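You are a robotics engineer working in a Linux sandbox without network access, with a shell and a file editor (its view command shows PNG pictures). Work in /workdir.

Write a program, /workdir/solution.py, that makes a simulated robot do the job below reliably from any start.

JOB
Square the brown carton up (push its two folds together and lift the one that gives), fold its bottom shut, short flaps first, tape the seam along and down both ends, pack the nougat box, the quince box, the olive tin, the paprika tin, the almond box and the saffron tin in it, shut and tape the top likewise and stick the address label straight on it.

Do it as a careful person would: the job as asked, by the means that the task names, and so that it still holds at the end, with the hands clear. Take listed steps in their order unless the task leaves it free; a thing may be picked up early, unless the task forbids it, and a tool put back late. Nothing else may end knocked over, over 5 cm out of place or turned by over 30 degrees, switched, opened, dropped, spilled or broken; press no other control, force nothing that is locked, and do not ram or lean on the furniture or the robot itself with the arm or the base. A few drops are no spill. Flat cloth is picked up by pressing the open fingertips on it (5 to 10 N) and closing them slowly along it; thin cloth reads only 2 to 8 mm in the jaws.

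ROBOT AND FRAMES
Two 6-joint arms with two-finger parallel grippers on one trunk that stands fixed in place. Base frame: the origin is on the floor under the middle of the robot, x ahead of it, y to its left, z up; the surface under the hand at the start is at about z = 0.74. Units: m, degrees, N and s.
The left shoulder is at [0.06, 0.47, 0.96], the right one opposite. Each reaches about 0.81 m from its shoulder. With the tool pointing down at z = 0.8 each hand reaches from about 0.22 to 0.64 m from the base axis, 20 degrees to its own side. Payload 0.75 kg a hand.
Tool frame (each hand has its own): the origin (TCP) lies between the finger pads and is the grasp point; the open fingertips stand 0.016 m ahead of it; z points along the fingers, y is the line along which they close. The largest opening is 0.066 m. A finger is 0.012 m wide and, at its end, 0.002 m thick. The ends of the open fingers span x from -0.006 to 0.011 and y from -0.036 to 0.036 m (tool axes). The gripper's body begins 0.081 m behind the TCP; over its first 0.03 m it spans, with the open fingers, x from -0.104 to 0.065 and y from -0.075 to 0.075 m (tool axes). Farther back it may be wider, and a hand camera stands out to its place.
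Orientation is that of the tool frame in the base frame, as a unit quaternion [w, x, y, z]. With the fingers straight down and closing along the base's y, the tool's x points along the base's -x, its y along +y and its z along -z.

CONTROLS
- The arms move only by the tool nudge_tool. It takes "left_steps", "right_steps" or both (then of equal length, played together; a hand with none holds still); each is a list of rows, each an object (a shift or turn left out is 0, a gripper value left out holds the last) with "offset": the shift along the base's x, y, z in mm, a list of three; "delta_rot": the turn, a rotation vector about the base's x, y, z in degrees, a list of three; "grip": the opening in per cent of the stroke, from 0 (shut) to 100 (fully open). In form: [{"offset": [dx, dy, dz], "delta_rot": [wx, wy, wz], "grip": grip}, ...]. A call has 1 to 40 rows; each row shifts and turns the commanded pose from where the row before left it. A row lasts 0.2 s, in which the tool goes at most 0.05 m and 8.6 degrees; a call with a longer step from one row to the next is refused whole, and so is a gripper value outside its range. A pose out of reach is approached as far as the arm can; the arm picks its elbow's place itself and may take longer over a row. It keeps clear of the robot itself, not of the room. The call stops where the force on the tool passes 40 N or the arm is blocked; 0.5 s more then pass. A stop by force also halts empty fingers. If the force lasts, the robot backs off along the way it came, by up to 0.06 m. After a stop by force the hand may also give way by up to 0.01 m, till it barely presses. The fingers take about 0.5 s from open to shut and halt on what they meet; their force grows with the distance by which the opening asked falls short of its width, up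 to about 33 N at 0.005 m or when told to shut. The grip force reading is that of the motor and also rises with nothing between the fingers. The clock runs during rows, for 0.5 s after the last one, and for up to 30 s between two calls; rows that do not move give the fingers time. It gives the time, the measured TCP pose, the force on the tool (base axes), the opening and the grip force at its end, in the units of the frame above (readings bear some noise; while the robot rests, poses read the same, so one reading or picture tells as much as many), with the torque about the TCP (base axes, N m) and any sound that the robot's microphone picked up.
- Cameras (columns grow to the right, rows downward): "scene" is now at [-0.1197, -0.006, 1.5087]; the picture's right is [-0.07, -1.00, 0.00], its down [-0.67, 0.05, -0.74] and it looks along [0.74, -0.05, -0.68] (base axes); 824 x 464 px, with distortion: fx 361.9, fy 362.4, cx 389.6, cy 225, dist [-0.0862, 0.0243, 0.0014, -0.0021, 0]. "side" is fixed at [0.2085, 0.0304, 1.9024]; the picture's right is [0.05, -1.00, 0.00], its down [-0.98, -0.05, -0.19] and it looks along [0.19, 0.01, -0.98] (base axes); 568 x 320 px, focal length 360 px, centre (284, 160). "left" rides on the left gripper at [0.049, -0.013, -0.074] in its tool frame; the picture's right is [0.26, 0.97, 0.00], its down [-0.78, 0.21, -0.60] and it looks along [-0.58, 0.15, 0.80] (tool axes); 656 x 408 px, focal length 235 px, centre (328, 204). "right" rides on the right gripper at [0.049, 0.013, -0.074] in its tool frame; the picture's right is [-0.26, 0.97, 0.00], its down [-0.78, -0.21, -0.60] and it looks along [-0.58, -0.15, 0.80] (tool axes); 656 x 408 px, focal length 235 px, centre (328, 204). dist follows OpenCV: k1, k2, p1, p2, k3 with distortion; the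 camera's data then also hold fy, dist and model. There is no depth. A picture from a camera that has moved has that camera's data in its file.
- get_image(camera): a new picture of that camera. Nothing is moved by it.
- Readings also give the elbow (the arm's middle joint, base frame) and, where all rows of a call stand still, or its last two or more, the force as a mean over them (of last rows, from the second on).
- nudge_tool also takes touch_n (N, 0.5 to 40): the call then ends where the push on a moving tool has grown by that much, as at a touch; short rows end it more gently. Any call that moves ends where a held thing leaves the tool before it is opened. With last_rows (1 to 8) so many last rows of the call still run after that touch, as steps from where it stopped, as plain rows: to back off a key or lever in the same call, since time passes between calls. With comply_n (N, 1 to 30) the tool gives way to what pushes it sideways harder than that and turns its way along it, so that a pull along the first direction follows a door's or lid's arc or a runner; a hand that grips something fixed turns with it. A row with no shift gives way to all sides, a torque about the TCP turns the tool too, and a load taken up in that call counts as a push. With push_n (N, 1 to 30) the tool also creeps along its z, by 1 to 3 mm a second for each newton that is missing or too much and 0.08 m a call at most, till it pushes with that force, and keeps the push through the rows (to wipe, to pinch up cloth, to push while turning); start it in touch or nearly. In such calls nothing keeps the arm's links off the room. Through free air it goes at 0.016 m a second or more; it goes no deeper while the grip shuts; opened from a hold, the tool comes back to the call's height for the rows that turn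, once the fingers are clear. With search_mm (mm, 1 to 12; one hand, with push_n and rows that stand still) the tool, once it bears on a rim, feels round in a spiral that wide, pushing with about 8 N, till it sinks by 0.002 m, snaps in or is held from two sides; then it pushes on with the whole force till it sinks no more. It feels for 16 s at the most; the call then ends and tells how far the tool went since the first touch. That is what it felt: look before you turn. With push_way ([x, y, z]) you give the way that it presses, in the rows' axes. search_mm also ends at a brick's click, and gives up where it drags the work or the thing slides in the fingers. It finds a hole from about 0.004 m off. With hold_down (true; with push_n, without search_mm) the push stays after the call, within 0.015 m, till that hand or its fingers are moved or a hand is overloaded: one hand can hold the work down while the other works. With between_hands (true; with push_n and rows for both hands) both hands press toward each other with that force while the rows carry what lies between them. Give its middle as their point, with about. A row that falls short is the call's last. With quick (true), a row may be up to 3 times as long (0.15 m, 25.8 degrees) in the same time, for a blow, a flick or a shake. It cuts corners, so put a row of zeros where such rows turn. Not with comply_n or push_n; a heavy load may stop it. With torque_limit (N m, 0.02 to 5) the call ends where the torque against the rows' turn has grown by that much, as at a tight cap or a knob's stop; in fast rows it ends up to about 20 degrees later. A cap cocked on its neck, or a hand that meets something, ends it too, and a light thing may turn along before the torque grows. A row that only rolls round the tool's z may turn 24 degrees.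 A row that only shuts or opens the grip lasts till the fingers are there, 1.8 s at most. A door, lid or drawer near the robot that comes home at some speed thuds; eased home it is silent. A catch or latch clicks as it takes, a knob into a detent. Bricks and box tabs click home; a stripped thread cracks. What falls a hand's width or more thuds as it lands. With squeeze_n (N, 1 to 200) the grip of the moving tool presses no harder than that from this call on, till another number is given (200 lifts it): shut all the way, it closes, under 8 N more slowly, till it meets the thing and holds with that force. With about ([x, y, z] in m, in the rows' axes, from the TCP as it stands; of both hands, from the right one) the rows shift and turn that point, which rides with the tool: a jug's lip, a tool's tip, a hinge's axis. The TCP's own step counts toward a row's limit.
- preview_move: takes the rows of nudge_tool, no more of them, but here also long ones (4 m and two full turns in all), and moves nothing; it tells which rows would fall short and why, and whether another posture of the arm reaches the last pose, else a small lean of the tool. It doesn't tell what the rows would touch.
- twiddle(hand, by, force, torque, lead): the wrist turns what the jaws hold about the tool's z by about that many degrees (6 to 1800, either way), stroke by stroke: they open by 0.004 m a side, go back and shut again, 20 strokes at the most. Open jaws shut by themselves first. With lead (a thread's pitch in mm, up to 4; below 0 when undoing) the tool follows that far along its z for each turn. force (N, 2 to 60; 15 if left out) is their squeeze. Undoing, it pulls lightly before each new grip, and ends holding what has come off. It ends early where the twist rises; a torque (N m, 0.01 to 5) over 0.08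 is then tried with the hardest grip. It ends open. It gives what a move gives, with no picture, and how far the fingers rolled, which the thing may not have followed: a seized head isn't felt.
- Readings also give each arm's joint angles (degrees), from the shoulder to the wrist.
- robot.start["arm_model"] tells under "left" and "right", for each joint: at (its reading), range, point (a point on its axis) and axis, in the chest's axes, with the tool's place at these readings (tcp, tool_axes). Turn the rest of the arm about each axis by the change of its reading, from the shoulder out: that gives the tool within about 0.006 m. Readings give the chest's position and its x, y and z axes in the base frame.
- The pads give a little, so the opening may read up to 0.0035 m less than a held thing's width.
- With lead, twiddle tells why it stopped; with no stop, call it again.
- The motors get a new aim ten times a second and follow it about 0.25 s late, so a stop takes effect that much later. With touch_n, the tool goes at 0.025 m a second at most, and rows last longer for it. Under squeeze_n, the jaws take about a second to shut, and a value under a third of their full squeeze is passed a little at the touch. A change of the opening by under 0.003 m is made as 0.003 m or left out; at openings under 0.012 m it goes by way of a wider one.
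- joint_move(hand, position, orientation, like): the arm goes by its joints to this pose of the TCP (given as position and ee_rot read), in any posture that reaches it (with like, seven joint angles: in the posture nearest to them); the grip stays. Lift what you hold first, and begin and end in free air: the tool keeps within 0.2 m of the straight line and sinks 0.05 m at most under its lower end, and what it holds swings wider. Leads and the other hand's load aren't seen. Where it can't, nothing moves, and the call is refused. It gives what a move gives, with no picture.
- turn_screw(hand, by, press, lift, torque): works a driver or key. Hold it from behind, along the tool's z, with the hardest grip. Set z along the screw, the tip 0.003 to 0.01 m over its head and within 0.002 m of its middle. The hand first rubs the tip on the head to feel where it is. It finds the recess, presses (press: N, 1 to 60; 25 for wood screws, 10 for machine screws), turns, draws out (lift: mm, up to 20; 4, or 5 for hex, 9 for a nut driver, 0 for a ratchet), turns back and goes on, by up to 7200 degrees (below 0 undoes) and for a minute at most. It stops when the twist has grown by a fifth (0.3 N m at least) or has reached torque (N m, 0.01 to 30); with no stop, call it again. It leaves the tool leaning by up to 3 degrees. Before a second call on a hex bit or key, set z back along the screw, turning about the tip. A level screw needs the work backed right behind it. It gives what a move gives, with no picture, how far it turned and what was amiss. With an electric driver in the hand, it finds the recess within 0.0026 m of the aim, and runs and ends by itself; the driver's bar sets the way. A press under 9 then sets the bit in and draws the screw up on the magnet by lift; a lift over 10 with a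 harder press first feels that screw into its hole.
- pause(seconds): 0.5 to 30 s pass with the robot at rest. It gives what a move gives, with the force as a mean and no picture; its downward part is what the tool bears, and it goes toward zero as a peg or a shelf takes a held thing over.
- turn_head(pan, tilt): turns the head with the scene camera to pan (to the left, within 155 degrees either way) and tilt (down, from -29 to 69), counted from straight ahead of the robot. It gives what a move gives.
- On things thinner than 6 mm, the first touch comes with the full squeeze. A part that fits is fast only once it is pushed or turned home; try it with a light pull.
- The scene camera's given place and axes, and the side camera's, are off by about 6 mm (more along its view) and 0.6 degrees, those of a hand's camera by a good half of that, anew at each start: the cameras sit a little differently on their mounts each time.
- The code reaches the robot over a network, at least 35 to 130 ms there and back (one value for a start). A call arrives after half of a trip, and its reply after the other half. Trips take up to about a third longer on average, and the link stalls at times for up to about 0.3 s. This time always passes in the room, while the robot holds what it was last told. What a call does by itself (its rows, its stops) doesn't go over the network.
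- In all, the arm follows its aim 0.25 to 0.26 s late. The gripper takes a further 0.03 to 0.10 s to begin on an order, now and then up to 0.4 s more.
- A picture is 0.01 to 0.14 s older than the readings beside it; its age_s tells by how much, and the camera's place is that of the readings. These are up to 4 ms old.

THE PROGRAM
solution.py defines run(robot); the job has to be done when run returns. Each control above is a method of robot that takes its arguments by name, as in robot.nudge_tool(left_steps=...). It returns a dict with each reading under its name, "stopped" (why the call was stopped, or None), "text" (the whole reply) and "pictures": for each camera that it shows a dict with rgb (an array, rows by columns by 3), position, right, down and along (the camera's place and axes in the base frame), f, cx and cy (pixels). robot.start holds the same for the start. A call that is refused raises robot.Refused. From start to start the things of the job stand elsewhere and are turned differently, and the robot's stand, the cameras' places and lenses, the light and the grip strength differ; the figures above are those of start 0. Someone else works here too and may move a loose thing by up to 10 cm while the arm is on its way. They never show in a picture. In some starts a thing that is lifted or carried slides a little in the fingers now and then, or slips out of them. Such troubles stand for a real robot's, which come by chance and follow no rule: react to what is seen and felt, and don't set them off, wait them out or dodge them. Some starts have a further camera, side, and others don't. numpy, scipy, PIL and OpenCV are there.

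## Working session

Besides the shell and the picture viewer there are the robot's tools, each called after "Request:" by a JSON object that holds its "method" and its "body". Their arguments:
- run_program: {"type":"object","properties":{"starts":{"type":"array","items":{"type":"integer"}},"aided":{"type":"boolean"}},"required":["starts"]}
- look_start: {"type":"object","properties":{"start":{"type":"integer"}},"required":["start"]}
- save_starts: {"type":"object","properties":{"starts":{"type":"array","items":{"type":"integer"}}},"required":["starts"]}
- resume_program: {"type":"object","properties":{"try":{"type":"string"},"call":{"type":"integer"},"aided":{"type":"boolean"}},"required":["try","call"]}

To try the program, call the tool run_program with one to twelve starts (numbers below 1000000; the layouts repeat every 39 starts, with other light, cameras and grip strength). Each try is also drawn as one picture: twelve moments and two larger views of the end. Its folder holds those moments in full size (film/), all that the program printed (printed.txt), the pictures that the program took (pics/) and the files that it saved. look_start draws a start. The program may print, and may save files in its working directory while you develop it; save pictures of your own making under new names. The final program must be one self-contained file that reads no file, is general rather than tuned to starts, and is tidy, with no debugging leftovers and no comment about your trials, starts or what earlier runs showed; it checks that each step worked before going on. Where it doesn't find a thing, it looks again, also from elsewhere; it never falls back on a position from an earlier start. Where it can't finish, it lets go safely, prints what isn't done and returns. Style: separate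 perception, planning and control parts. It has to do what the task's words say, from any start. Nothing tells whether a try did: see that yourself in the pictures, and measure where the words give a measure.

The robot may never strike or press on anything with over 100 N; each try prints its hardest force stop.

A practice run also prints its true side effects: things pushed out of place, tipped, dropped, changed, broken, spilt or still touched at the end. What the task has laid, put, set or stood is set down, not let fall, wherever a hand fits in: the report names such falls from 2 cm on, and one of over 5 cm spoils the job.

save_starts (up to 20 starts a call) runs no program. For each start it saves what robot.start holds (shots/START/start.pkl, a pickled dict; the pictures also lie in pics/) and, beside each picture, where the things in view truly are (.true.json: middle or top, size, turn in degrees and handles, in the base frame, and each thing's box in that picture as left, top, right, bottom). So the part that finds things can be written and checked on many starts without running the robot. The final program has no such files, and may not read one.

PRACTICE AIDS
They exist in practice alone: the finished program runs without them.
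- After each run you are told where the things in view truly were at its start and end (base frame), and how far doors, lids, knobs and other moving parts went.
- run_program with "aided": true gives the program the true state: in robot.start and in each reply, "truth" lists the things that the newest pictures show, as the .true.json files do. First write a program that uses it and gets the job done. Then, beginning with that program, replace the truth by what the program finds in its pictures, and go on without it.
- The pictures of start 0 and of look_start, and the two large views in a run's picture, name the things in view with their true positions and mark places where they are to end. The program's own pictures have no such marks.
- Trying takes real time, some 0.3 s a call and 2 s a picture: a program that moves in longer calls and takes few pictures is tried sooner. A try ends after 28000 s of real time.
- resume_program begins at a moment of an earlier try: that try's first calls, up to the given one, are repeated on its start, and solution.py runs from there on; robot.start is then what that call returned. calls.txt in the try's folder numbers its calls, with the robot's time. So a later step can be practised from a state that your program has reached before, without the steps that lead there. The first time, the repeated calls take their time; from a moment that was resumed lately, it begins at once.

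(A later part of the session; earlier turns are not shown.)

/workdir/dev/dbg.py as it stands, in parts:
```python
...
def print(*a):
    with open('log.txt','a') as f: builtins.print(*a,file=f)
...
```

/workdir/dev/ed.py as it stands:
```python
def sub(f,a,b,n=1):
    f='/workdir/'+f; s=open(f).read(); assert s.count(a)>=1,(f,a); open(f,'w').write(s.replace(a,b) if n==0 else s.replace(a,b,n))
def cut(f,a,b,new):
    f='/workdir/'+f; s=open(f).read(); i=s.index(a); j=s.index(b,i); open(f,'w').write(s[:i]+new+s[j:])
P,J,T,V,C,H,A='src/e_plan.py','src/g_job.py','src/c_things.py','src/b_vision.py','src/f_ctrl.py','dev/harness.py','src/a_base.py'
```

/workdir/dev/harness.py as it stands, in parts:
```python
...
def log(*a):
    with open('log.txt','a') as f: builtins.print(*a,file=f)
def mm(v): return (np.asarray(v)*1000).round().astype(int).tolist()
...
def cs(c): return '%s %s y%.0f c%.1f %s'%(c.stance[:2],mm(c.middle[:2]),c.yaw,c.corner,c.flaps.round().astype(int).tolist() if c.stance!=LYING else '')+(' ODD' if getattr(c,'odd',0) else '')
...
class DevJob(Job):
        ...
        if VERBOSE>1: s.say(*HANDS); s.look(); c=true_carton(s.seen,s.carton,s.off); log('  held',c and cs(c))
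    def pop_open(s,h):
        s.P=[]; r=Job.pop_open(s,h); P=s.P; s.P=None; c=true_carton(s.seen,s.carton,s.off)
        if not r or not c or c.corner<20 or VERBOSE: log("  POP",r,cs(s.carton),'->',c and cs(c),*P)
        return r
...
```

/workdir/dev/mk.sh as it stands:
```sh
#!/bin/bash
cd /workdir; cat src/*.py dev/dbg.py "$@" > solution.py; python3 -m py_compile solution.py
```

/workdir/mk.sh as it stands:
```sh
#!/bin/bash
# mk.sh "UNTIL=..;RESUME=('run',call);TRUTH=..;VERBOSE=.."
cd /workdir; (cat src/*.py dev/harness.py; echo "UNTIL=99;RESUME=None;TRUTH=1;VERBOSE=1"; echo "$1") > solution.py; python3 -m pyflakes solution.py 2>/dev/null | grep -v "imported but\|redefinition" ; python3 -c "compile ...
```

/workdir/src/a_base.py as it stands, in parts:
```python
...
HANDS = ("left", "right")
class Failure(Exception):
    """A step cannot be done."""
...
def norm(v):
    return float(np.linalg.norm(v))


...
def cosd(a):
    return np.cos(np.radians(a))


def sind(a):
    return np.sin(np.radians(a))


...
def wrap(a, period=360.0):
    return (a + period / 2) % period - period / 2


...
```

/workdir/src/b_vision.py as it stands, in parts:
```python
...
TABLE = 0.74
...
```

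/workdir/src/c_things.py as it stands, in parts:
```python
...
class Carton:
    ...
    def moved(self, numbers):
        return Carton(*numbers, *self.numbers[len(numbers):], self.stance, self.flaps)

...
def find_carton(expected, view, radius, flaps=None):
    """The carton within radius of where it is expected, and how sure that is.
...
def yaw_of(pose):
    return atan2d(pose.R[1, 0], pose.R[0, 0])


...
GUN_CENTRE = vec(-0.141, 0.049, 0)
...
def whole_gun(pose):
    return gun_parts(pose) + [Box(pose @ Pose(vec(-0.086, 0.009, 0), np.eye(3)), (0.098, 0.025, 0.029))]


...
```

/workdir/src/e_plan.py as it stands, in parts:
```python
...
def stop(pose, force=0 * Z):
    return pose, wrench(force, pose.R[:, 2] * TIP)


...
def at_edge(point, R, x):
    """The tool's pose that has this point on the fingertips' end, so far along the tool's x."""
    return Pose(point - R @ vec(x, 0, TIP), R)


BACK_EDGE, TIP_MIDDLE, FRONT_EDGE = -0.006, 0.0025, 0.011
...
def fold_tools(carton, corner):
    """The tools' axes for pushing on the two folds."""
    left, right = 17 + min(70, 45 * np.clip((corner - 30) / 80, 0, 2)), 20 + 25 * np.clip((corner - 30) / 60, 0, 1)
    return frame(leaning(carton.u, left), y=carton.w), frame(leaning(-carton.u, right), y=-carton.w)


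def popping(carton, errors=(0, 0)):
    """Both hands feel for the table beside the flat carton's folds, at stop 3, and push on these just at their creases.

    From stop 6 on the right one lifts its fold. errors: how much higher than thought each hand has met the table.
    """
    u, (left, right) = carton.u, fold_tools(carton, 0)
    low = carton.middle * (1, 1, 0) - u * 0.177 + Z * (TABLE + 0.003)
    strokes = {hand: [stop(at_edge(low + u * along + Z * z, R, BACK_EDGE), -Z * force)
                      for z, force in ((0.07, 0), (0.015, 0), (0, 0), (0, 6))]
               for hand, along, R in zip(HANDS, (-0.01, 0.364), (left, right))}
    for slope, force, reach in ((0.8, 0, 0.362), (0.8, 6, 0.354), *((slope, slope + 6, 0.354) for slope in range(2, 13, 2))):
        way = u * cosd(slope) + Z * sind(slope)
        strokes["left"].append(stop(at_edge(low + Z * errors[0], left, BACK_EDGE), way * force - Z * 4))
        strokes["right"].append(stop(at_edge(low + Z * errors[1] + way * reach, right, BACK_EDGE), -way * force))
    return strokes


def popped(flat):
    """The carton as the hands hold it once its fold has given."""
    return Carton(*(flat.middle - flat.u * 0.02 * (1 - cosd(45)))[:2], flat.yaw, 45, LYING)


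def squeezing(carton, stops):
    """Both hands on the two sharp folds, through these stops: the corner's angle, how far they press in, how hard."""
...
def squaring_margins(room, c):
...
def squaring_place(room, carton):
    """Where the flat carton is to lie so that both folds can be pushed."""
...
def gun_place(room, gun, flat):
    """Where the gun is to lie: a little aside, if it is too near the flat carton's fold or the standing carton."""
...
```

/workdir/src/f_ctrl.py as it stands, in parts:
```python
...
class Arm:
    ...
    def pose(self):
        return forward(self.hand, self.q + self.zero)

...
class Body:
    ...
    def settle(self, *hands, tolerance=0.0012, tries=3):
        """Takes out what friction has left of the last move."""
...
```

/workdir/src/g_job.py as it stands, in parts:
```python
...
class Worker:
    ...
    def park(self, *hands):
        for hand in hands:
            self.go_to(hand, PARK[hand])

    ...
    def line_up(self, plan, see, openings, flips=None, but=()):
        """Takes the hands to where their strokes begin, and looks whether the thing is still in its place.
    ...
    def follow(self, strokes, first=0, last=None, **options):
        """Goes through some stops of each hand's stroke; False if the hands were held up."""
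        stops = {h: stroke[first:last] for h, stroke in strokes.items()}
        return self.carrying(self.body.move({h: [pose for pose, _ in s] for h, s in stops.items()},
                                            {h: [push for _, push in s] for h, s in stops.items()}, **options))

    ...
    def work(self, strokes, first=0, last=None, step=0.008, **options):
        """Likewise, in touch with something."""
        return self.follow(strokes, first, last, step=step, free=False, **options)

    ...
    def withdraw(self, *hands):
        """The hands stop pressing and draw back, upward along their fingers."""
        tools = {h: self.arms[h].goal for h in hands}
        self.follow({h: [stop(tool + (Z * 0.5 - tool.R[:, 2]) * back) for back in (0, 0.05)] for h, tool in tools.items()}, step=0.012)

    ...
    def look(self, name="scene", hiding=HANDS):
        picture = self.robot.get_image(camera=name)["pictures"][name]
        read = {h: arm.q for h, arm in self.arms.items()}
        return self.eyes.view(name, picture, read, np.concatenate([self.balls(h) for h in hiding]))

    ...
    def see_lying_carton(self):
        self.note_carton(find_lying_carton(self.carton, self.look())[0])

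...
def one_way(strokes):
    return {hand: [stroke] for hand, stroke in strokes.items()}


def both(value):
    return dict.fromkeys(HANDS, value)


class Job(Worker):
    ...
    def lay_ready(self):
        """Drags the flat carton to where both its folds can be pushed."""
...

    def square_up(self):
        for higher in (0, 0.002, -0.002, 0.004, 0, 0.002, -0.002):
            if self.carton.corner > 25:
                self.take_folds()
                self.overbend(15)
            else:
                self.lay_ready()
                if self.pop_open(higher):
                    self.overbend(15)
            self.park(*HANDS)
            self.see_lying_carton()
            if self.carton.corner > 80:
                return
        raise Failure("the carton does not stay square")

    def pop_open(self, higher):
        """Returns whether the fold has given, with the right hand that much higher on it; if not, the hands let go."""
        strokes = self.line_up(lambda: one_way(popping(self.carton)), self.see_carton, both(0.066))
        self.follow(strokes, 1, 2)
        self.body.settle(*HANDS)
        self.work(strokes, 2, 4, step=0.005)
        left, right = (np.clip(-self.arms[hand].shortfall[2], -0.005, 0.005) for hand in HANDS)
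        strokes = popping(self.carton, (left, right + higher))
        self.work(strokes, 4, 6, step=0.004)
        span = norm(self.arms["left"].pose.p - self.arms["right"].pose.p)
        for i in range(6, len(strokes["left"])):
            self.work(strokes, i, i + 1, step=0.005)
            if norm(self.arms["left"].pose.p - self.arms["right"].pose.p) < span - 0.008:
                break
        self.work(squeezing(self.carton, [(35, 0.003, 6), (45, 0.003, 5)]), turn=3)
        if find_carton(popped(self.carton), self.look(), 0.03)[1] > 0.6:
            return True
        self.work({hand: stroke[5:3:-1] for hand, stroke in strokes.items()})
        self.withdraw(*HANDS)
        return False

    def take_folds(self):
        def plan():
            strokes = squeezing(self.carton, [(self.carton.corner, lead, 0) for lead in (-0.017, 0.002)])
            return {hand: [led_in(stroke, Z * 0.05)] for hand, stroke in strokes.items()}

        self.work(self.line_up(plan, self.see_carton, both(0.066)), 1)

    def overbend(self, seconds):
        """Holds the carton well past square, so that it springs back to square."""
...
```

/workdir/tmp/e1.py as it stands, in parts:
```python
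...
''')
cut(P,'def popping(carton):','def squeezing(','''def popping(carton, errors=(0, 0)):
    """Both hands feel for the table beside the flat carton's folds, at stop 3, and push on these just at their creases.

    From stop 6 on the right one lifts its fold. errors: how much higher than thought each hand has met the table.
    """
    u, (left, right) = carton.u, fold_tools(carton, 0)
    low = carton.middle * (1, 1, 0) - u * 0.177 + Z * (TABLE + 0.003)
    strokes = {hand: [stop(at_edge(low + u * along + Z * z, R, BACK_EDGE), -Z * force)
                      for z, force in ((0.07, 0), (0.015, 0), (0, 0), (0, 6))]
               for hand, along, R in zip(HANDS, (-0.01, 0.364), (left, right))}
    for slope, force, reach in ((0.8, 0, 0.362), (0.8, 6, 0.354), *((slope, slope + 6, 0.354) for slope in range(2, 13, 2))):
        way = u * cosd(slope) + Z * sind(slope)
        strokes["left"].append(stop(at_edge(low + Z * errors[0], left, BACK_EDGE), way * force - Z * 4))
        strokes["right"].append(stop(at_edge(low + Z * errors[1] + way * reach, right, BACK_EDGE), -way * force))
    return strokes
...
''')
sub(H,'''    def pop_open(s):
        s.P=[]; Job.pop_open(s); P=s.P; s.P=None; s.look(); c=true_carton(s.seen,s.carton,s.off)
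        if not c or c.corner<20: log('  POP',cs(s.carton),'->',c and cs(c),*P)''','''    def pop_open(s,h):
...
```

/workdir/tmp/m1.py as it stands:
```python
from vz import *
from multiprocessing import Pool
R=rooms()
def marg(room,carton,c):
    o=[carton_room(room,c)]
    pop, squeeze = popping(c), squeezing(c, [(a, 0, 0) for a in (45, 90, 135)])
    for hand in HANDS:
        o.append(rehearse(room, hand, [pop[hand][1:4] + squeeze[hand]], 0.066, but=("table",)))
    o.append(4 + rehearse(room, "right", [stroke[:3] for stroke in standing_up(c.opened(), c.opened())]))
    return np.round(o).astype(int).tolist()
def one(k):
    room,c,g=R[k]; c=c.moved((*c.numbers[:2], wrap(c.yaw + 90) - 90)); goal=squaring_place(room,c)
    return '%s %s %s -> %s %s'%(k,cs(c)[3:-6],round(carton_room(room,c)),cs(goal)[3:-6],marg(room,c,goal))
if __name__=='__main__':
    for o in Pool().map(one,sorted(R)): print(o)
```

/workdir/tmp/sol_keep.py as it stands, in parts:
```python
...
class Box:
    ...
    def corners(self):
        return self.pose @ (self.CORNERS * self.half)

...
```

```bash
cd /workdir && sed -n 565,729p src/e_plan.py; cat tmp/m3.py; sed -n 1,140p src/e_plan.py
```

```text
    pose = on_lid(carton, -along, LABEL_ASIDE, 0, 35)
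    return [stop(pose + Z * 0.04), stop(pose + Z * 0.008), stop(pose), stop(pose, -Z * 5), stop(pose + Z * 0.02)]


# ======================================================================================
# Planning: where to work
# ======================================================================================

def rehearse(room, hand, strokes, opening=0.03, flips=(False,), but=(), load=None):
    """The margin of the best of these strokes, the carton and the other arm aside."""
    def gap_at(postures):
        balls = [arm_balls(hand, q, opening, load)[:-12] for q in postures]
        return room.gaps(np.concatenate(balls), ("carton", *but)).min()

    best = -99.0
    for stroke, flipped in itertools.product(strokes, flips):
        best = max(best, rate(hand, stroke, gap_at, flipped)[0])
        if best > 15:
            break
    return best


def carton_room(room, carton):
    """How many millimetres the carton keeps from the other things."""
    corners = np.array([part.corners() for part in carton.parts()])
    points = np.concatenate([corners, (corners + corners[:, ::-1][:, [3, 2, 1, 0, 7, 6, 5, 4]]) / 2]).reshape(-1, 3)
    return 1000 * room.gaps(np.c_[points, np.zeros(len(points))], ("carton", "table")).min()


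def best_place(places, cost, margins, enough=12):
    """The place of least cost, where each of its margins that is not enough costs too."""
    best = (np.inf, None)
    for place in sorted(places, key=cost):
        total = cost(place)
        for margin in margins(place) if total < best[0] else ():
            total += max(enough - margin, 0) ** 2 / 12
            if total >= best[0]:
                break
        best = min(best, (total, place), key=lambda item: item[0])
    return best[1]


def squaring_margins(room, c):
    free = carton_room(room, c)
    yield free - 15 * (free < 0)
    pop, squeeze = popping(c), squeezing(c, [(a, 0, 0) for a in (45, 90, 135)])
    for hand in HANDS:
        yield rehearse(room, hand, [pop[hand][1:5] + squeeze[hand]], 0.066, but=("table",))
    yield 4 + rehearse(room, "right", [stroke[:3] for stroke in standing_up(c.opened(), c.opened())])


def squaring_place(room, carton):
    """Where the flat carton is to lie so that both folds can be pushed."""
    def cost(c):
        shift = norm(c.middle - carton.middle) + abs(c.yaw - carton.yaw) / 400
        return (2 * (shift > 0) + 20 * shift + 0.25 * max(abs(c.yaw + 90) - 12, 0)
                + 100 * max(abs(c.middle[1]) - 0.05, 0) + 100 * max(abs(c.middle[0] - 0.4) - 0.025, 0))

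    def margins(c):
        yield from squaring_margins(room, c)
        if c is not carton:
            start = carton_room(room, carton)
            yield 12 + 2 * (min(carton_room(room, part_way(carton, c, part)) for part in (0.2, 0.4, 0.7)) - min(start, 4))

    grid = itertools.product(np.arange(0.36, 0.47, 0.02), np.arange(-0.14, 0.17, 0.01), range(-130, -49, 10))
    return best_place([carton] + [carton.moved(numbers) for numbers in grid], cost, margins)


def folding_place(room, carton):
    """Where the carton is to stand for its short bottom flaps to be folded."""
    def cost(c):
        return (60 * abs(c.middle[1]) + 100 * abs(c.middle[0] - 0.39) + 0.2 * abs(c.yaw + 90) + 10 * norm(c.middle - carton.middle)
                - 7 * (c is carton))

    def margins(c):
        yield carton_room(room, c) - 15
        if carton.stance == LYING:
            yield rehearse(room, "right", [stroke[2::3] for stroke in standing_up(carton, c)])
        for hand in HANDS:
            yield rehearse(room, hand, [overfolding(c, hand)[::4]])

    grid = itertools.product((0.37, 0.39, 0.41), np.arange(-0.1, 0.15, 0.02), (-105, -90))
    places = [Carton(*numbers, carton.corner, ON_FLAPS, carton.flaps) for numbers in grid]
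    return best_place(places + [carton] * (carton.stance == ON_FLAPS), cost, margins)


GUN_LOAD = np.c_[GUN_GRIP.inverse() @ GUN_BALLS[:, :3], GUN_BALLS[:, 3]]


def fetching_room(gun, carton):
    """How many millimetres the hand that takes the gun keeps from the shut carton."""
    hand, parts = hand_balls(0.036), carton.with_flaps(dict.fromkeys(range(4), 90)).parts()
    return 1000 * min((part.distance(pose @ hand[:, :3]) - hand[:, 3]).min()
                      for pose, _ in fetching_gun(gun, GUN_GRIP) for part in parts)


def gun_gap(gun, other):
    """How far two places of the gun are apart, as a share of what still counts as the same place."""
    return max(norm(gun @ GUN_CENTRE - other @ GUN_CENTRE) / 0.05, gun.gap(other)[1] / 30)


def gun_place(room, gun, flat):
    """Where the gun is to lie: a little aside, if it is too near the flat carton's fold or the standing carton."""
    def margins(g):
        yield fetching_room(g, Carton(0.355, -0.015, 28, 90, ON_FLAPS))
        yield max(fetching_room(g, Carton(0.365, -0.04, 30, 90, ON_FLAPS)) + 2, 2)
        if g is not gun:
            yield 1000 * room.gaps(np.c_[g @ GUN_BALLS[:, :3], GUN_BALLS[:, 3]], ("gun", "table")).min() - 5
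            yield rehearse(room, "right", [fetching_gun(g, GUN_GRIP)], 0.036, (False, True), ("gun", "table")) + 4
        then = Room(room.things | {"gun": whole_gun(g)})
        yield min(squaring_margins(then, squaring_place(then, flat))) + 10

    here = vec(*(gun @ GUN_CENTRE)[:2], yaw_of(gun))
    places = [lying_gun(here + (0, -aside, turn)) for aside in (0.015, 0.025, 0.033) for turn in (0, 7, 14, 20)]
    return best_place([gun] + places, lambda g: 0 if g is gun else 5 + gun_gap(g, gun), margins)


def taping_margins(room, c):
    yield carton_room(room, c) - 10
    yield rehearse(room, "left", [spanning(c)[::7] + pinning(c)[-1:]], 0.066)
    yield rehearse(room, "right", [taping(c, GUN_GRIP - X * GUN_SAG, *TAPING)], 0.018, but=("gun",), load=GUN_LOAD)
    yield fetching_room(room.gun_home, c)
    for hand in HANDS:
        yield rehearse(room, hand, [stroke[::4] for stroke in closing(c, hand)], 0)
    if c.stance == UPRIGHT:
        yield rehearse(room, "right", [stroke[::2] for stroke in laying(c, 1)], 0.008, (True, False))


def turning_margins(room, c):
    for hand, stroke in turning_over(Carton(*c.numbers, ON_FLAPS), c).items():
        yield rehearse(room, hand, [stroke[1::4] + stroke[-4:-1]], 0.066 * (hand == "left"), (hand == "left",), ("table",)) + 5


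def packing_margins(room, c):
    splayed = c.with_flaps({LEFT: -73, RIGHT: -73})
    yield carton_room(room, splayed) - 10
    for hand in HANDS:
        yield rehearse(room, hand, [overfolding(c, hand)[::4]], 0)
        yield rehearse(room, hand, [splaying(c, hand)[::5]])
        yield rehearse(room, hand, [stroke[::4] for stroke in closing(splayed, hand, RAISED)], 0)
    yield rehearse(room, "right", [stroke[:3] for stroke in clasping(c, c, "right")], 0.048) + 5
    for name in ("nougat box", "olive tin"):
        yield rehearse(room, "left", [stowing(name, np.array(GOODS[name][0]) / 2, c, EMPTY)[:4]], 0.05)


def stations(carton):
    grid = itertools.product(np.arange(0.355, 0.45, 0.015), np.arange(-0.135, 0.1, 0.015), (22, 28, 33, 39, 46))
    return [carton.moved(numbers) for numbers in grid]


def taping_station(room, carton):
    """Where the carton is to stand to be shut and taped."""
    def cost(c):
        return 0 if c is carton else 2.5 + 20 * norm(c.middle - carton.middle) + 0.02 * abs(c.yaw - carton.yaw)

    return best_place([carton] + stations(carton), cost, lambda c: taping_margins(room, c))


def packing_station(room, carton):
    """Where the carton is to be turned over and packed."""
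    def cost(c):
        return 60 * norm(c.middle[:2] - (0.38, -0.04)) + 0.15 * abs(c.yaw - 31)

    return best_place(stations(Carton(*carton.numbers, UPRIGHT)), cost,
                      lambda c: itertools.chain(turning_margins(room, c), packing_margins(room, c)))
from m1 import *
import time
def one(k):
    room,c,g=R[k]; c=c.moved((*c.numbers[:2], wrap(c.yaw + 90) - 90)); t=time.process_time(); h=gun_place(room,g,c); t=time.process_time()-t
    room.things['gun']=whole_gun(h); goal=squaring_place(room,c); m=np.round(list(squaring_margins(room,goal))).astype(int).tolist()
    return (h is not g or min(m)<6 or t>4) and '%s gun %s %d t%.1f %s -> %s %s'%(k,mm(h@GUN_CENTRE-g@GUN_CENTRE),h.gap(g)[1],t,cs(c)[3:-6],cs(goal)[3:-6],m)
if __name__=='__main__':
    for o in Pool().map(one,sorted(R)): o and print(o)

# ======================================================================================
# Planning: room to move, postures and routes
# ======================================================================================

PARK = {h: inverse(h, Pose(SHOULDER[h] + vec(0.27, 0, 0.1), DOWN)) for h in HANDS}
OTHER = {"left": "right", "right": "left"}


def block(low, high):
    return Box(Pose((vec(*low) + high) / 2, np.eye(3)), (vec(*high) - low) / 2)


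PLATFORM = block((-0.3, -0.7, 0), (0.168, 0.7, 0.824))
CLEARANCE = np.array([(0, 0.05, -0.081, 0.041), (0, -0.05, -0.081, 0.041), (-0.088, 0, -0.108, 0.038),
                      (0, 0, -0.135, 0.05), (0, 0, -0.175, 0.05), (0, 0, -0.03, 0.06)])


def platform_gap(tool):
    """How much nearer the robot would let its hand come to the platform that the arms stand on."""
    return (PLATFORM.distance(tool @ CLEARANCE[:, :3]) - CLEARANCE[:, 3]).min()


class Room:
    """What the arms have to keep clear of: the parts of each thing; and where the tape gun belongs."""

    def __init__(self, things=None):
        self.gun_home = None
        self.things = things or {"table": [block((-1, -2, 0), (2, 2, TABLE))], "platform": [PLATFORM],
                                 "leaflet": [block((0.58, -0.25, 0), (0.9, 0.3, 0.95))]}

    def gaps(self, balls, but=()):
        """For each ball, how far it keeps from everything."""
        return np.min([part.distance(balls[:, :3]) for name, parts in self.things.items() if name not in but
                       for part in parts], axis=0) - balls[:, 3]


def between(balls, others):
    """For each ball, how far it keeps from the others."""
    apart = np.linalg.norm(balls[:, None, :3] - others[:, :3], axis=2) - others[:, 3]
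    return apart.min(1) - balls[:, 3]


def raised(hand, q, height):
    """A posture like q with the hand that much higher, or as near to that as the arm comes."""
    higher = inverse(hand, forward(hand, q) + Z * height, q)
    if joint_margin(higher) > 0 and np.abs(higher - q).max() < 40 and abs(higher[4]) > 14 and higher[4] * q[4] > 0:
        return higher
    return q - vec(0, np.degrees(height / 0.4), 0, 0, 0, 0)


def route(hand, start, end, gap_at):
    """Postures that lead from start to end; gap_at tells how much room a list of postures has."""
    wanted = min(0.025, gap_at([start]) - 0.002, gap_at([end]) - 0.002)
    home = np.r_[PARK[hand][:3], (start[3:] + end[3:]) / 2]
    home[4] = np.sign(end[4]) * max(abs(home[4]), 30)
    ways = [[raised(hand, start, a)] * (a > 0) + middle + [raised(hand, end, b)] * (b > 0) + [end]
            for middle in ([], [home])
            for a, b in ((0, 0), (0.04, 0), (0, 0.04), (0.04, 0.04), (0.1, 0), (0, 0.1), (0.1, 0.1), (0.2, 0.2))]
    best = (-1, None)
    for way in ways:
        gap = gap_at([q for a, b in zip([start] + way, way) for q in joint_path(hand, a, b)])
        if gap >= wanted:
            return way
        best = max(best, (gap, way), key=lambda item: item[0])
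    if best[0] < min(wanted, 0) - 0.004:
        raise Failure(f"the {hand} arm finds no free way")
    return best[1]


def viewpoints(hand, mount, points, heights, offsets, gap_at, aside=0):
    """Postures whose hand camera has most of the points in the part of its picture that the fingers leave free."""
    sight, target, found = frame(mount.R @ vec(0, -0.42, 1), x=X), np.mean(points, axis=0), []
    for height, offset, around, roll in itertools.product(heights, offsets, range(0, 360, 60), range(0, 360, 30)):
        eye = target + aside + heading(around + roll / 6) * offset + Z * height
        R = frame(target - eye, x=heading(roll)) @ sight.T
        q = inverse(hand, Pose(eye - R @ mount.p, R))
        if joint_margin(q) > 8 and q[4] > 20 and q[2] > 30 and abs(q[3]) < 100 and abs(q[5]) < 165 and gap_at([q]) > 0.035:
            x, y, z = ((points - eye) @ R @ mount.R).T
            found.append((((np.abs(x) < 1.25 * z) & (np.abs(y + 0.43 * z) < 0.38 * z)).sum(), q))
    return [q for count, q in found if count == max(count for count, _ in found)]


def shortest_tour(start, postures):
    tour, left = [start], list(postures)
    while left:
        tour.append(left.pop(int(np.argmin([np.abs(q - tour[-1]).max() for q in left]))))
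    return tour[1:]


# A stroke is a list of stops of one tool: its pose, and the force and torque that it exerts there.

def wrench(force, lever=(0, 0, 0)):
    """A force that the tool exerts at this offset from the TCP, with its torque."""
    return np.r_[force, cross(lever, force)]


def stop(pose, force=0 * Z):
    return pose, wrench(force, pose.R[:, 2] * TIP)


def rate(hand, stroke, gap_at, flipped=False):
    """The least margin along a stroke, in degrees and millimetres alike, and its first posture."""
    q = inverse(hand, stroke[0][0])
    postures = [flip(q) if flipped and q is not None else q]
    for pose, _ in stroke[1:]:
        postures.append(None if postures[-1] is None else inverse(hand, pose, postures[-1]))
    if postures[-1] is None:
        return -99.0, None
    joints = min(min(joint_margin(q), abs(q[4]) - 10, q[2] - 30) for q in postures)
    return min(joints, 1000 * gap_at(postures), *(1000 * platform_gap(pose) for pose, _ in stroke)), postures[0]


def best_stroke(hand, strokes, gap_at, near, flips=(False,), enough=12):
    """The margin, index and first posture of the best of these strokes; earlier ones are preferred."""
    rated = [(*rate(hand, stroke, gap_at, flipped), i) for i, stroke in enumerate(strokes) for flipped in flips]
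    margin, q, i = max(rated, key=lambda r: -99 if r[1] is None else
                       min(r[0], enough) - 0.01 * np.abs(r[1] - near).max() - 3 * r[2] / len(strokes))
    return margin, i, q


def most_like(stroke, strokes):
    return min(strokes, key=lambda other: sum(np.dot(stroke[i][0].gap(other[i][0]), (500, 1)) for i in (0, -1)))


def leaning(toward, tilt):
    """The direction that points down, and by tilt toward a level direction."""
    return -Z * cosd(tilt) + toward * sind(tilt)


def within_reach(hand, point, z):
    """z, leant away from the shoulder till the wrist is well within reach."""
    away = unit((point - SHOULDER[hand]) * (1, 1, 0))
    for _ in range(60):
        if norm(point - z * (HAND_LENGTH + TIP) - SHOULDER[hand]) < 0.575:
            break
        z = unit(z + away * 0.02)
    return z
```

```bash
cd /workdir && export PYTHONPATH=dev:tmp:$PYTHONPATH OMP_NUM_THREADS=1 && python - <<'E'
from ed import *
cut(P,'def popping(','def popped(','''def popping(carton):
    """Both hands slide along the table up to the flat carton's folds and push; from stop 5 on the right one lifts its fold."""
    u, (left, right) = carton.u, fold_tools(carton, 0)
    low = carton.middle * (1, 1, 0) - u * 0.177 + Z * (TABLE + 0.005)
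    strokes = {hand: [stop(at_edge(low + u * along + Z * z, R, BACK_EDGE), -Z * force) for z, force in ((0.07, 0), (0.015, 0), (0, 2.5))]
               for hand, along, R in zip(HANDS, (-0.01, 0.364), (left, right))}
    for slope, force in ((0, 3), (0, 8), *((slope, min(slope + 7, 18)) for slope in range(2, 13, 2))):
        way = u * cosd(slope) + Z * sind(slope)
        strokes["left"].append(stop(at_edge(low, left, BACK_EDGE), way * force - Z * 2.5))
        strokes["right"].append(stop(at_edge(low + way * 0.354, right, BACK_EDGE), -way * force - Z * 2.5 * (slope == 0)))
    return strokes


''')
cut(J,'    def square_up(','    def take_folds(','''    def square_up(self):
        for _ in range(7):
            if self.carton.corner > 25:
                self.take_folds()
                self.overbend(15)
            else:
                self.lay_ready()
                if self.pop_open():
                    self.overbend(15)
            self.park(*HANDS)
            self.see_lying_carton()
            if self.carton.corner > 80:
                return
        raise Failure("the carton does not stay square")

    def pop_open(self):
        """Returns whether the fold has given; if not, the hands let go."""
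        strokes = self.line_up(lambda: one_way(popping(self.carton)), self.see_carton, both(0.066))
        self.follow(strokes, 1, 2)
        self.body.settle(*HANDS)
        self.work(strokes, 2, 5, step=0.004)
        span = norm(self.arms["left"].pose.p - self.arms["right"].pose.p)
        for i in range(5, len(strokes["left"])):
            self.work(strokes, i, i + 1, step=0.005)
            if norm(self.arms["left"].pose.p - self.arms["right"].pose.p) < span - 0.012:
                break
        self.work(squeezing(self.carton, [(35, 0.003, 6), (45, 0.003, 5)]), turn=3)
        if find_carton(popped(self.carton), self.look(), 0.03)[1] > 0.6:
            return True
        self.work({hand: [stop(stroke[4][0]), stop(stroke[2][0])] for hand, stroke in strokes.items()})
        self.withdraw(*HANDS)
        return False

''')
sub(H,'def pop_open(s,h):','def pop_open(s):'); sub(H,'Job.pop_open(s,h)','Job.pop_open(s)')
sub(H,'if not r or not c or c.corner<20 or VERBOSE: log("  POP"','if 1: log("  POP"')
E
cat > tmp/m10.py <<'E'
from m1 import *
for k in (2,):
    room,c,g=R[k]; c=c.moved((*c.numbers[:2], wrap(c.yaw + 90) - 90)); h=gun_place(room,g,c); room.things['gun']=whole_gun(h)
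    print(cs(c),'gun',mm(g@GUN_CENTRE),yaw_of(g),mm(h@GUN_CENTRE),yaw_of(h))
    for n,p in room.things.items():
        if n in('board','leaflet','gun'): print(n,[mm(q.corners().min(0))+mm(q.corners().max(0)) for q in p], mm(p[0].pose.p),yaw_of(p[0].pose))
    out=[]
    for nn in itertools.product(np.arange(0.32, 0.5, 0.02), np.arange(-0.1, 0.05, 0.01), range(-140, -39, 10)):
        cc=c.moved(nn); m=[]
        for x in squaring_margins(room,cc):
            m.append(round(x))
            if x<-5: break
        if len(m)==4: out.append((min(m),mm(nn[:2]),nn[2],m))
    for o in sorted(out,reverse=True)[:12]: print(o)
    goal=squaring_place(room,c); print(cs(goal),list(squaring_margins(room,goal)))
E
python tmp/m10.py; grep -n "^BOARD\|def hand_balls" -A8 src/*.py | head -40
```

```text
ly [414, -62] y-89 c2.0  gun [366, -299, 769] -12.159360749440948 [366, -299, 769] -12.159360749440948
leaflet [[533, -289, 738, 726, 137, 1007]] [630, -76, 873] 2.075896709619914
board [[234, 131, 740, 448, 441, 750]] [341, 286, 745] 177.28987834262398
gun [[366, -336, 744, 441, -260, 794], [212, -320, 754, 341, -275, 784], [350, -352, 744, 457, -244, 794], [310, -395, 740, 513, -305, 798]] [403, -298, 769] -12.159360749440948
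ly [460, -40] y-80 c2.0  [np.float64(5.80889538809635), np.float64(-8.791026198401987), np.float64(-6.487134425317294), 30.241013377765]
src/a_base.py:198:def hand_balls(opening):
src/a_base.py-199-    """The hand as balls (x, y, z, radius) in the tool's axes."""
src/a_base.py-200-    fingers = [(0.0025, side * (opening / 2 + 0.7 * r - 0.004), z, r) for side in (-1, 1)
src/a_base.py-201-               for z, r in zip(np.linspace(0.009, -0.066, 8), np.linspace(0.008, 0.023, 8))]
src/a_base.py-202-    rail = [(0, y, -0.1, 0.027) for y in (-0.055, -0.025, 0.025, 0.055)]
src/a_base.py-203-    cameras = [(-0.078, 0, -0.105, 0.032), (-0.04, 0, -0.12, 0.022), (0.048, 0, -0.095, 0.021)]
src/a_base.py-204-    return np.array(fingers + rail + cameras + [(0, 0, -0.135, 0.038), (0, 0, -0.175, 0.036)])
src/a_base.py-205-
src/a_base.py-206-
--
src/c_things.py:162:BOARD = vec(0.2, 0.3, 0.01)
src/c_things.py-163-
src/c_things.py-164-
src/c_things.py-165-def lying_box(size, foot):
src/c_things.py-166-    """The model of a box that stands level; a fourth number, if any, raises it."""
src/c_things.py-167-    return lambda x: [Box(Pose(vec(x[0], x[1], foot + size[2] / 2 + sum(x[3:])), rot_z(x[2])), np.array(size) / 2)]
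src/c_things.py-168-
src/c_things.py-169-
src/c_things.py-170-def pale_wood(view):
```

```bash
cd /workdir && sed -n 541,841p src/g_job.py
```

```text
        strokes = self.line_up(lambda: {"right": [fetching_gun(self.gun, GUN_GRIP)]}, self.see_gun, {"right": 0.036},
                               {"right": (False, True)}, ("gun",))
        self.follow(strokes, 1, 2)
        self.body.settle("right")
        self.follow(strokes, 2, 3, step=0.012)
        self.body.settle("right")
        self.grasp(strokes, 200, GUN_LOAD)
        self.grip = GUN_GRIP - X * GUN_SAG
        del self.room.things["gun"]
        self.work(strokes, 3, step=0.02)

    def put_gun_down(self):
        """Lays the gun in its place, if it is still in the hand, and looks where it lies."""
        arm = self.arms["right"]
        with contextlib.suppress(Slipped):
            if self.loads["right"] is not None:
                strokes = {"right": fetching_gun(self.room.gun_home, self.grip + X * GUN_SAG)[::-1]}
                self.approach("right", [strokes["right"]], flips=(False, True))
                self.follow(strokes, 1, 2)
                self.body.settle("right")
                self.work(strokes, 2, 4, step=0.006)
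        gun = arm.pose @ self.grip.inverse()
        self.note_gun(lying_gun((*(gun @ GUN_CENTRE)[:2], yaw_of(gun))))
        self.release("right", 0.036)
        self.follow({"right": [stop(arm.goal - arm.goal.R[:, 2] * back + Z * up) for back, up in ((0.035, 0), (0.06, 0.03))]})
        self.see_gun_closely()

    def put_gun_back(self):
        for _ in range(4):
            self.put_gun_down()
            if gun_gap(self.gun, self.room.gun_home) < 0.4 and gun_gap(self.gun, self.gun_found) < 0.88:
                return self.park("right")
            with contextlib.suppress(Slipped):
                self.take_gun()
        raise Failure("the tape gun does not come back to its place")

    def roll(self, leg, lead=0, step=0.008):
        holding = self.arms["left"].pose.p
        self.work({"right": taping(self.carton, self.grip, leg, lead=lead)}, step=step)
        if norm(self.arms["left"].pose.p - holding) > 0.012:
            raise Slipped("the carton has given way under the tape gun")

    def steer(self, leg):
        """Puts the roller where this leg ends, however the gun has moved in the jaws."""
        for _ in range(3):
            self.see_gun_in_hand()
            end = taping(self.carton, self.grip, leg)[-1:]
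            if norm((end[0][0] @ self.grip.inverse()).p - (self.arms["right"].pose @ self.grip.inverse()).p) < 0.006:
                return
            self.work({"right": end})

    def press_on(self, legs, way, force, most):
        """Leads the roller into an end of the carton, so that the wrist feels it all along; returns how far it is led."""
        arm, lead = self.arms["right"], 0.009
        free, lever = arm.twist, cross((arm.pose @ self.grip.inverse()).p - arm.pose.p, way) @ arm.pose.R[:, 2]
        for leg in legs:
            for _ in range(4):
                self.roll(leg, lead)
                lack = force - (free - arm.twist) / lever
                if -2.5 < lack < 0.8 or lack > 0 and lead >= most:
                    break
                lead = min(lead + np.clip(lack / 350, -0.004, 0.005), most)
        return lead

    def ready_gun(self):
        """Brings the gun over the far end, with a new grip if it slides on the way."""
        for _ in range(5):
            try:
                self.take_gun()
                self.approach("right", [taping(self.carton, self.grip, *TAPING)], but=("left",))
                self.body.settle("right")
                return self.steer("over the far end")
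            except Slipped:
                self.put_gun_down()
        raise Failure("the tape gun does not stay in the hand")

    def lay_tape(self):
        """One strip, without lifting the roller."""
        self.roll("behind the far end", step=0.015)
        self.steer("behind the far end")
        self.roll("up the far end", self.press_on(["onto the far end"], -self.carton.u, 4.6, 0.015))
        self.roll("to the left hand")
        self.see_gun_in_hand(True)
        self.pin()
        for leg in ("past the middle", "to the near edge"):
            self.roll(leg)
            self.see_gun_in_hand(True)
        self.roll("round the near edge")
        self.steer("round the near edge")
        self.press_on([("near end", depth) for depth in NEAR_DEPTHS], self.carton.u, 3.6, 0.023)
        self.roll("off", step=0.015)

    def tape(self):
        for _ in range(4):
            self.ready_gun()
            try:
                self.lay_tape()
            except Slipped:
                with contextlib.suppress(Slipped):
                    self.lift_gun_off()
            self.back_off("left", self.carton.w * 0.04 + Z * 0.04)
            self.park("left")
            self.put_gun_back()
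            self.see_carton(radius=0.04)
            if self.is_taped():
                return
            self.see_carton(dict.fromkeys((LEFT, RIGHT), (10, 90)), 0.04)
            self.shut_long_flaps()
        raise Failure("the tape does not take")

    def lift_gun_off(self):
        roller = (self.arms["right"].pose @ self.grip.inverse()).p - self.carton.top
        out = self.carton.u * np.sign(roller @ self.carton.u) * 0.012 * (roller[2] < 0)
        self.back_off("right", out, out + Z * (0.06 - roller[2]))

    def is_taped(self):
        c, view = self.carton, self.look()
        if min(tape_on_lid(c, view), tape_on_end(c, view, NEAR)) < TAPE_SHOWS:
            return False
        view = self.look_closely("left", c.top + c.u * 0.109 - Z * 0.025, 0.08, (0.02, 0.05), c.u * 0.14 + c.w * 0.07)
        self.park("left")
        return tape_on_end(c, view, FAR) > TAPE_SHOWS

    def pin(self):
        """The left hand makes way for the tape gun."""
        left = self.arms["left"].goal
        self.follow({"left": [stop(left), stop(left + Z * 0.015 + self.carton.w * 0.03), pinning(self.carton)[0]]})
        self.body.grip("left", 0.012)
        self.see_carton()
        self.work({"left": pinning(self.carton)}, 1)

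    def turn_over(self):
        for _ in range(3):
            self.bring_to(packing_station, 33)
            goal = packing_station(self.room, self.carton)
            strokes = self.line_up(lambda: one_way(turning_over(self.carton, goal)), self.see_carton,
                                   {"left": 0.066, "right": 0}, {"left": (True,)})
            self.follow(strokes, 1, 2)
            self.body.settle(*HANDS)
            self.work(strokes, 2, 4, step=0.004)
            self.work(strokes, 4, -3, step=0.012, turn=5)
            self.follow(strokes, -3)
            self.park(*HANDS)
            if self.see_which(Carton(*goal.numbers[:3], 180 - self.carton.corner, UPRIGHT), self.carton).stance == UPRIGHT:
                return self.see_carton(dict.fromkeys(range(4), (-24, 24)))
        raise Failure("the carton does not turn over")

    def splay(self):
        strokes = self.line_up(lambda: {h: [splaying(self.carton, h)] for h in HANDS}, self.see_carton, both(0.03))
        self.follow(strokes, 1, 2)
        self.body.settle(*HANDS)
        self.work(strokes, 2, 11)
        self.body.insist(*HANDS)
        self.hold(4)
        self.work(strokes, 11, -1, step=0.012)
        self.follow(strokes, -1)
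        self.note_carton(self.carton.with_flaps({LEFT: -73, RIGHT: -73}))
        self.park(*HANDS)
        self.see_carton({LEFT: (-110, 20), RIGHT: (-110, 20)})

    def take_goods(self, name):
        width = 2 * self.goods[name].half[1]
        strokes = self.line_up(lambda: {"left": picking(name, self.goods[name])}, lambda: self.see_goods(name),
                               {"left": min(width + 0.018, 0.066)}, but=(name,))
        self.follow(strokes, 1, 2)
        self.body.settle("left")
        self.follow(strokes, 2, 3, step=0.012)
        self.grasp(strokes, 10, goods_load(name, self.goods[name].half))
        del self.room.things[name]
        self.follow(strokes, 3, step=0.02)

    def stow(self, name):
        half, arm = self.goods[name].half, self.arms["left"]
        for _ in range(3):
            strokes = self.line_up(lambda: {"left": [stowing(name, half, self.carton, self.piles)]}, self.see_carton, {"left": None})
            self.body.settle("left")
            self.follow(strokes, 1, 2, step=0.02)
            self.work(strokes, 2, 4, step=0.01)
            if norm(arm.pose.p - strokes["left"][3][0].p) < 0.012 or arm.pose.p[2] < self.carton.top[2] - 0.025:
                self.release("left", 2 * half[1] + 0.008)
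                self.follow(strokes, 4, step=0.02)
                self.piles[STOWAGE[name][0]] += 2 * half[2]
                return
            self.follow(strokes, 5, step=0.02)
        raise Failure(f"the {name} does not go in")

    def find_dropped(self, name):
        """It may have come to lie on any face; returns whether that is outside the carton."""
        self.park("left")
        before, self.overview, box, middle = self.overview, self.look(), self.goods[name], self.carton.middle
        place, score = find_moved_goods(name, box, self.overview, before, (box.pose.p + middle) / 2), 0
        point, board = vec(*place[:2], TABLE + BOARD[2]), self.room.things["board"][0]
        if Box(self.carton.pose, (LENGTH / 2, WIDTH / 2, HEIGHT / 2)).distance(point[None])[0] > 0.005:
            self.note_goods(name, lying_box(2 * box.half, foot_at(place, board))(place)[0])
            views = [self.look_closely("left", point, 0.17, (0.02, 0.05), Y * side) for side in (0.08, -0.08)]
            box, score = box_on_any_face(name, place, board, self.overview, views, self.goods_but(name))
            self.note_goods(name, box)
        if score < SURE:
            _, inside = find_goods(name, self.look_closely("left", middle, 0.3), middle, 0.09, TABLE + 0.015)
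            if max(score, inside) < SURE / 2:
                raise Failure(f"the {name} is not to be seen")
            if inside > score + 0.1:
                self.room.things.pop(name, None)
                return False
        return True

    def lay_flat(self, name, home):
        box = self.goods[name]
        strokes = {"left": self.approach("left", tipping(box, self.taken["left"][2][0], home), but=("board",))}
        self.follow(strokes, 1, 2, step=0.02)
        self.body.settle("left")
        self.work(strokes, 2, 3, step=0.005)
        self.release("left", 2 * box.half[1] + 0.012)
        self.follow(strokes, 3, step=0.015)

    def pack(self, name):
        home = self.goods[name]
        for _ in range(8):
            with contextlib.suppress(Slipped):
                self.take_goods(name)
                if not too_tall(name, self.goods[name]):
                    return self.stow(name)
                self.lay_flat(name, home)
            if not self.find_dropped(name):
                return
        raise Failure(f"the {name} does not stay in the hand")

    def pack_all(self):
        self.splay()
        self.overview = self.look()
        for name in GOODS:
            self.pack(name)
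            del self.goods[name]
        self.park("left")

    def shut_top(self):
        self.fold_short_flaps()
        self.raise_long_flaps()
        self.shut_long_flaps()

    def take_label(self):
        """Returns how the label lies in the hand: which side is up, and how far it is turned."""
        self.see_feeder_closely()
        for _ in range(4):
            strokes = self.line_up(lambda: {"right": peeling(self.label)}, self.see_feeder, {"right": 0.03},
                                   {"right": (False, True)}, ("feeder",))
            self.follow(strokes, 1, 2)
            self.body.settle("right")
            self.follow(strokes, 2, 3, step=0.01)
            self.body.settle("right")
            tool = self.arms["right"].pose
            self.grasp(strokes, 200)
            self.work(strokes, 3, 4, step=0.006)
            self.follow(strokes, 4, step=0.015)
            self.park("right")
            if not is_white(self.look(), self.label.pose @ (X * 0.02)):
                return np.sign(tool.R[2, 1]), wrap(atan2d(tool.R[1, 2], tool.R[0, 2]) - yaw_of(self.label.pose))
            self.release("right", 0.03)
        raise Failure("the label does not come off")

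    def stick_label(self):
        side, skew = self.take_label()
        strokes = self.line_up(lambda: {"right": laying(self.carton, side, skew)}, self.see_carton, {"right": None},
                               {"right": (False, True)})
        self.follow(strokes, 1, 2)
        self.body.settle("right")
        self.work(strokes, 2, 6, step=0.005)
        self.approach("left", [dabbing(self.carton, 0.02)], 0.02, but=("right",))
        self.work({"left": dabbing(self.carton, 0.02)}, 1, 4, step=0.005)
        self.release("right", 0.008)
        self.work(strokes, 6, 7, step=0.005)
        self.follow(strokes, 7)
        self.work({"left": dabbing(self.carton, 0.02)}, 4)
        for along in (-0.03, -0.018, 0.008, 0.03):
            self.work({"left": dabbing(self.carton, along)}, 1)
        self.back_off("left", Z * 0.03)
        self.park(*HANDS)
        if not is_white(self.look(), self.carton.top + self.carton.w * LABEL_ASIDE + self.carton.u * 0.01):
            raise Failure("the label is not on the lid")

    def steps(self):
        return [("finding the things", self.survey), ("squaring the carton up", self.square_up),
                ("standing it bottom up", self.stand_up), ("folding the bottom shut", self.shut_bottom),
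                ("taping the bottom", self.tape), ("turning the carton over", self.turn_over),
                ("packing the goods", self.pack_all), ("folding the top shut", self.shut_top),
                ("taping the top", self.tape), ("sticking the label on", self.stick_label)]


def run(robot):
    job = Job(robot)
    steps = job.steps()
    try:
        while steps:
            steps[0][1]()
            del steps[0]
    except (Failure, robot.Refused) as failure:
        job.let_go()
        print(f"Stopped because {failure}. Not done: {', '.join(name for name, _ in steps)}.")
```

```bash
cd /workdir && ./mk.sh "UNTIL=2;RESUME=None;TRUTH=0;VERBOSE=0"
```

```text
(no output)
```

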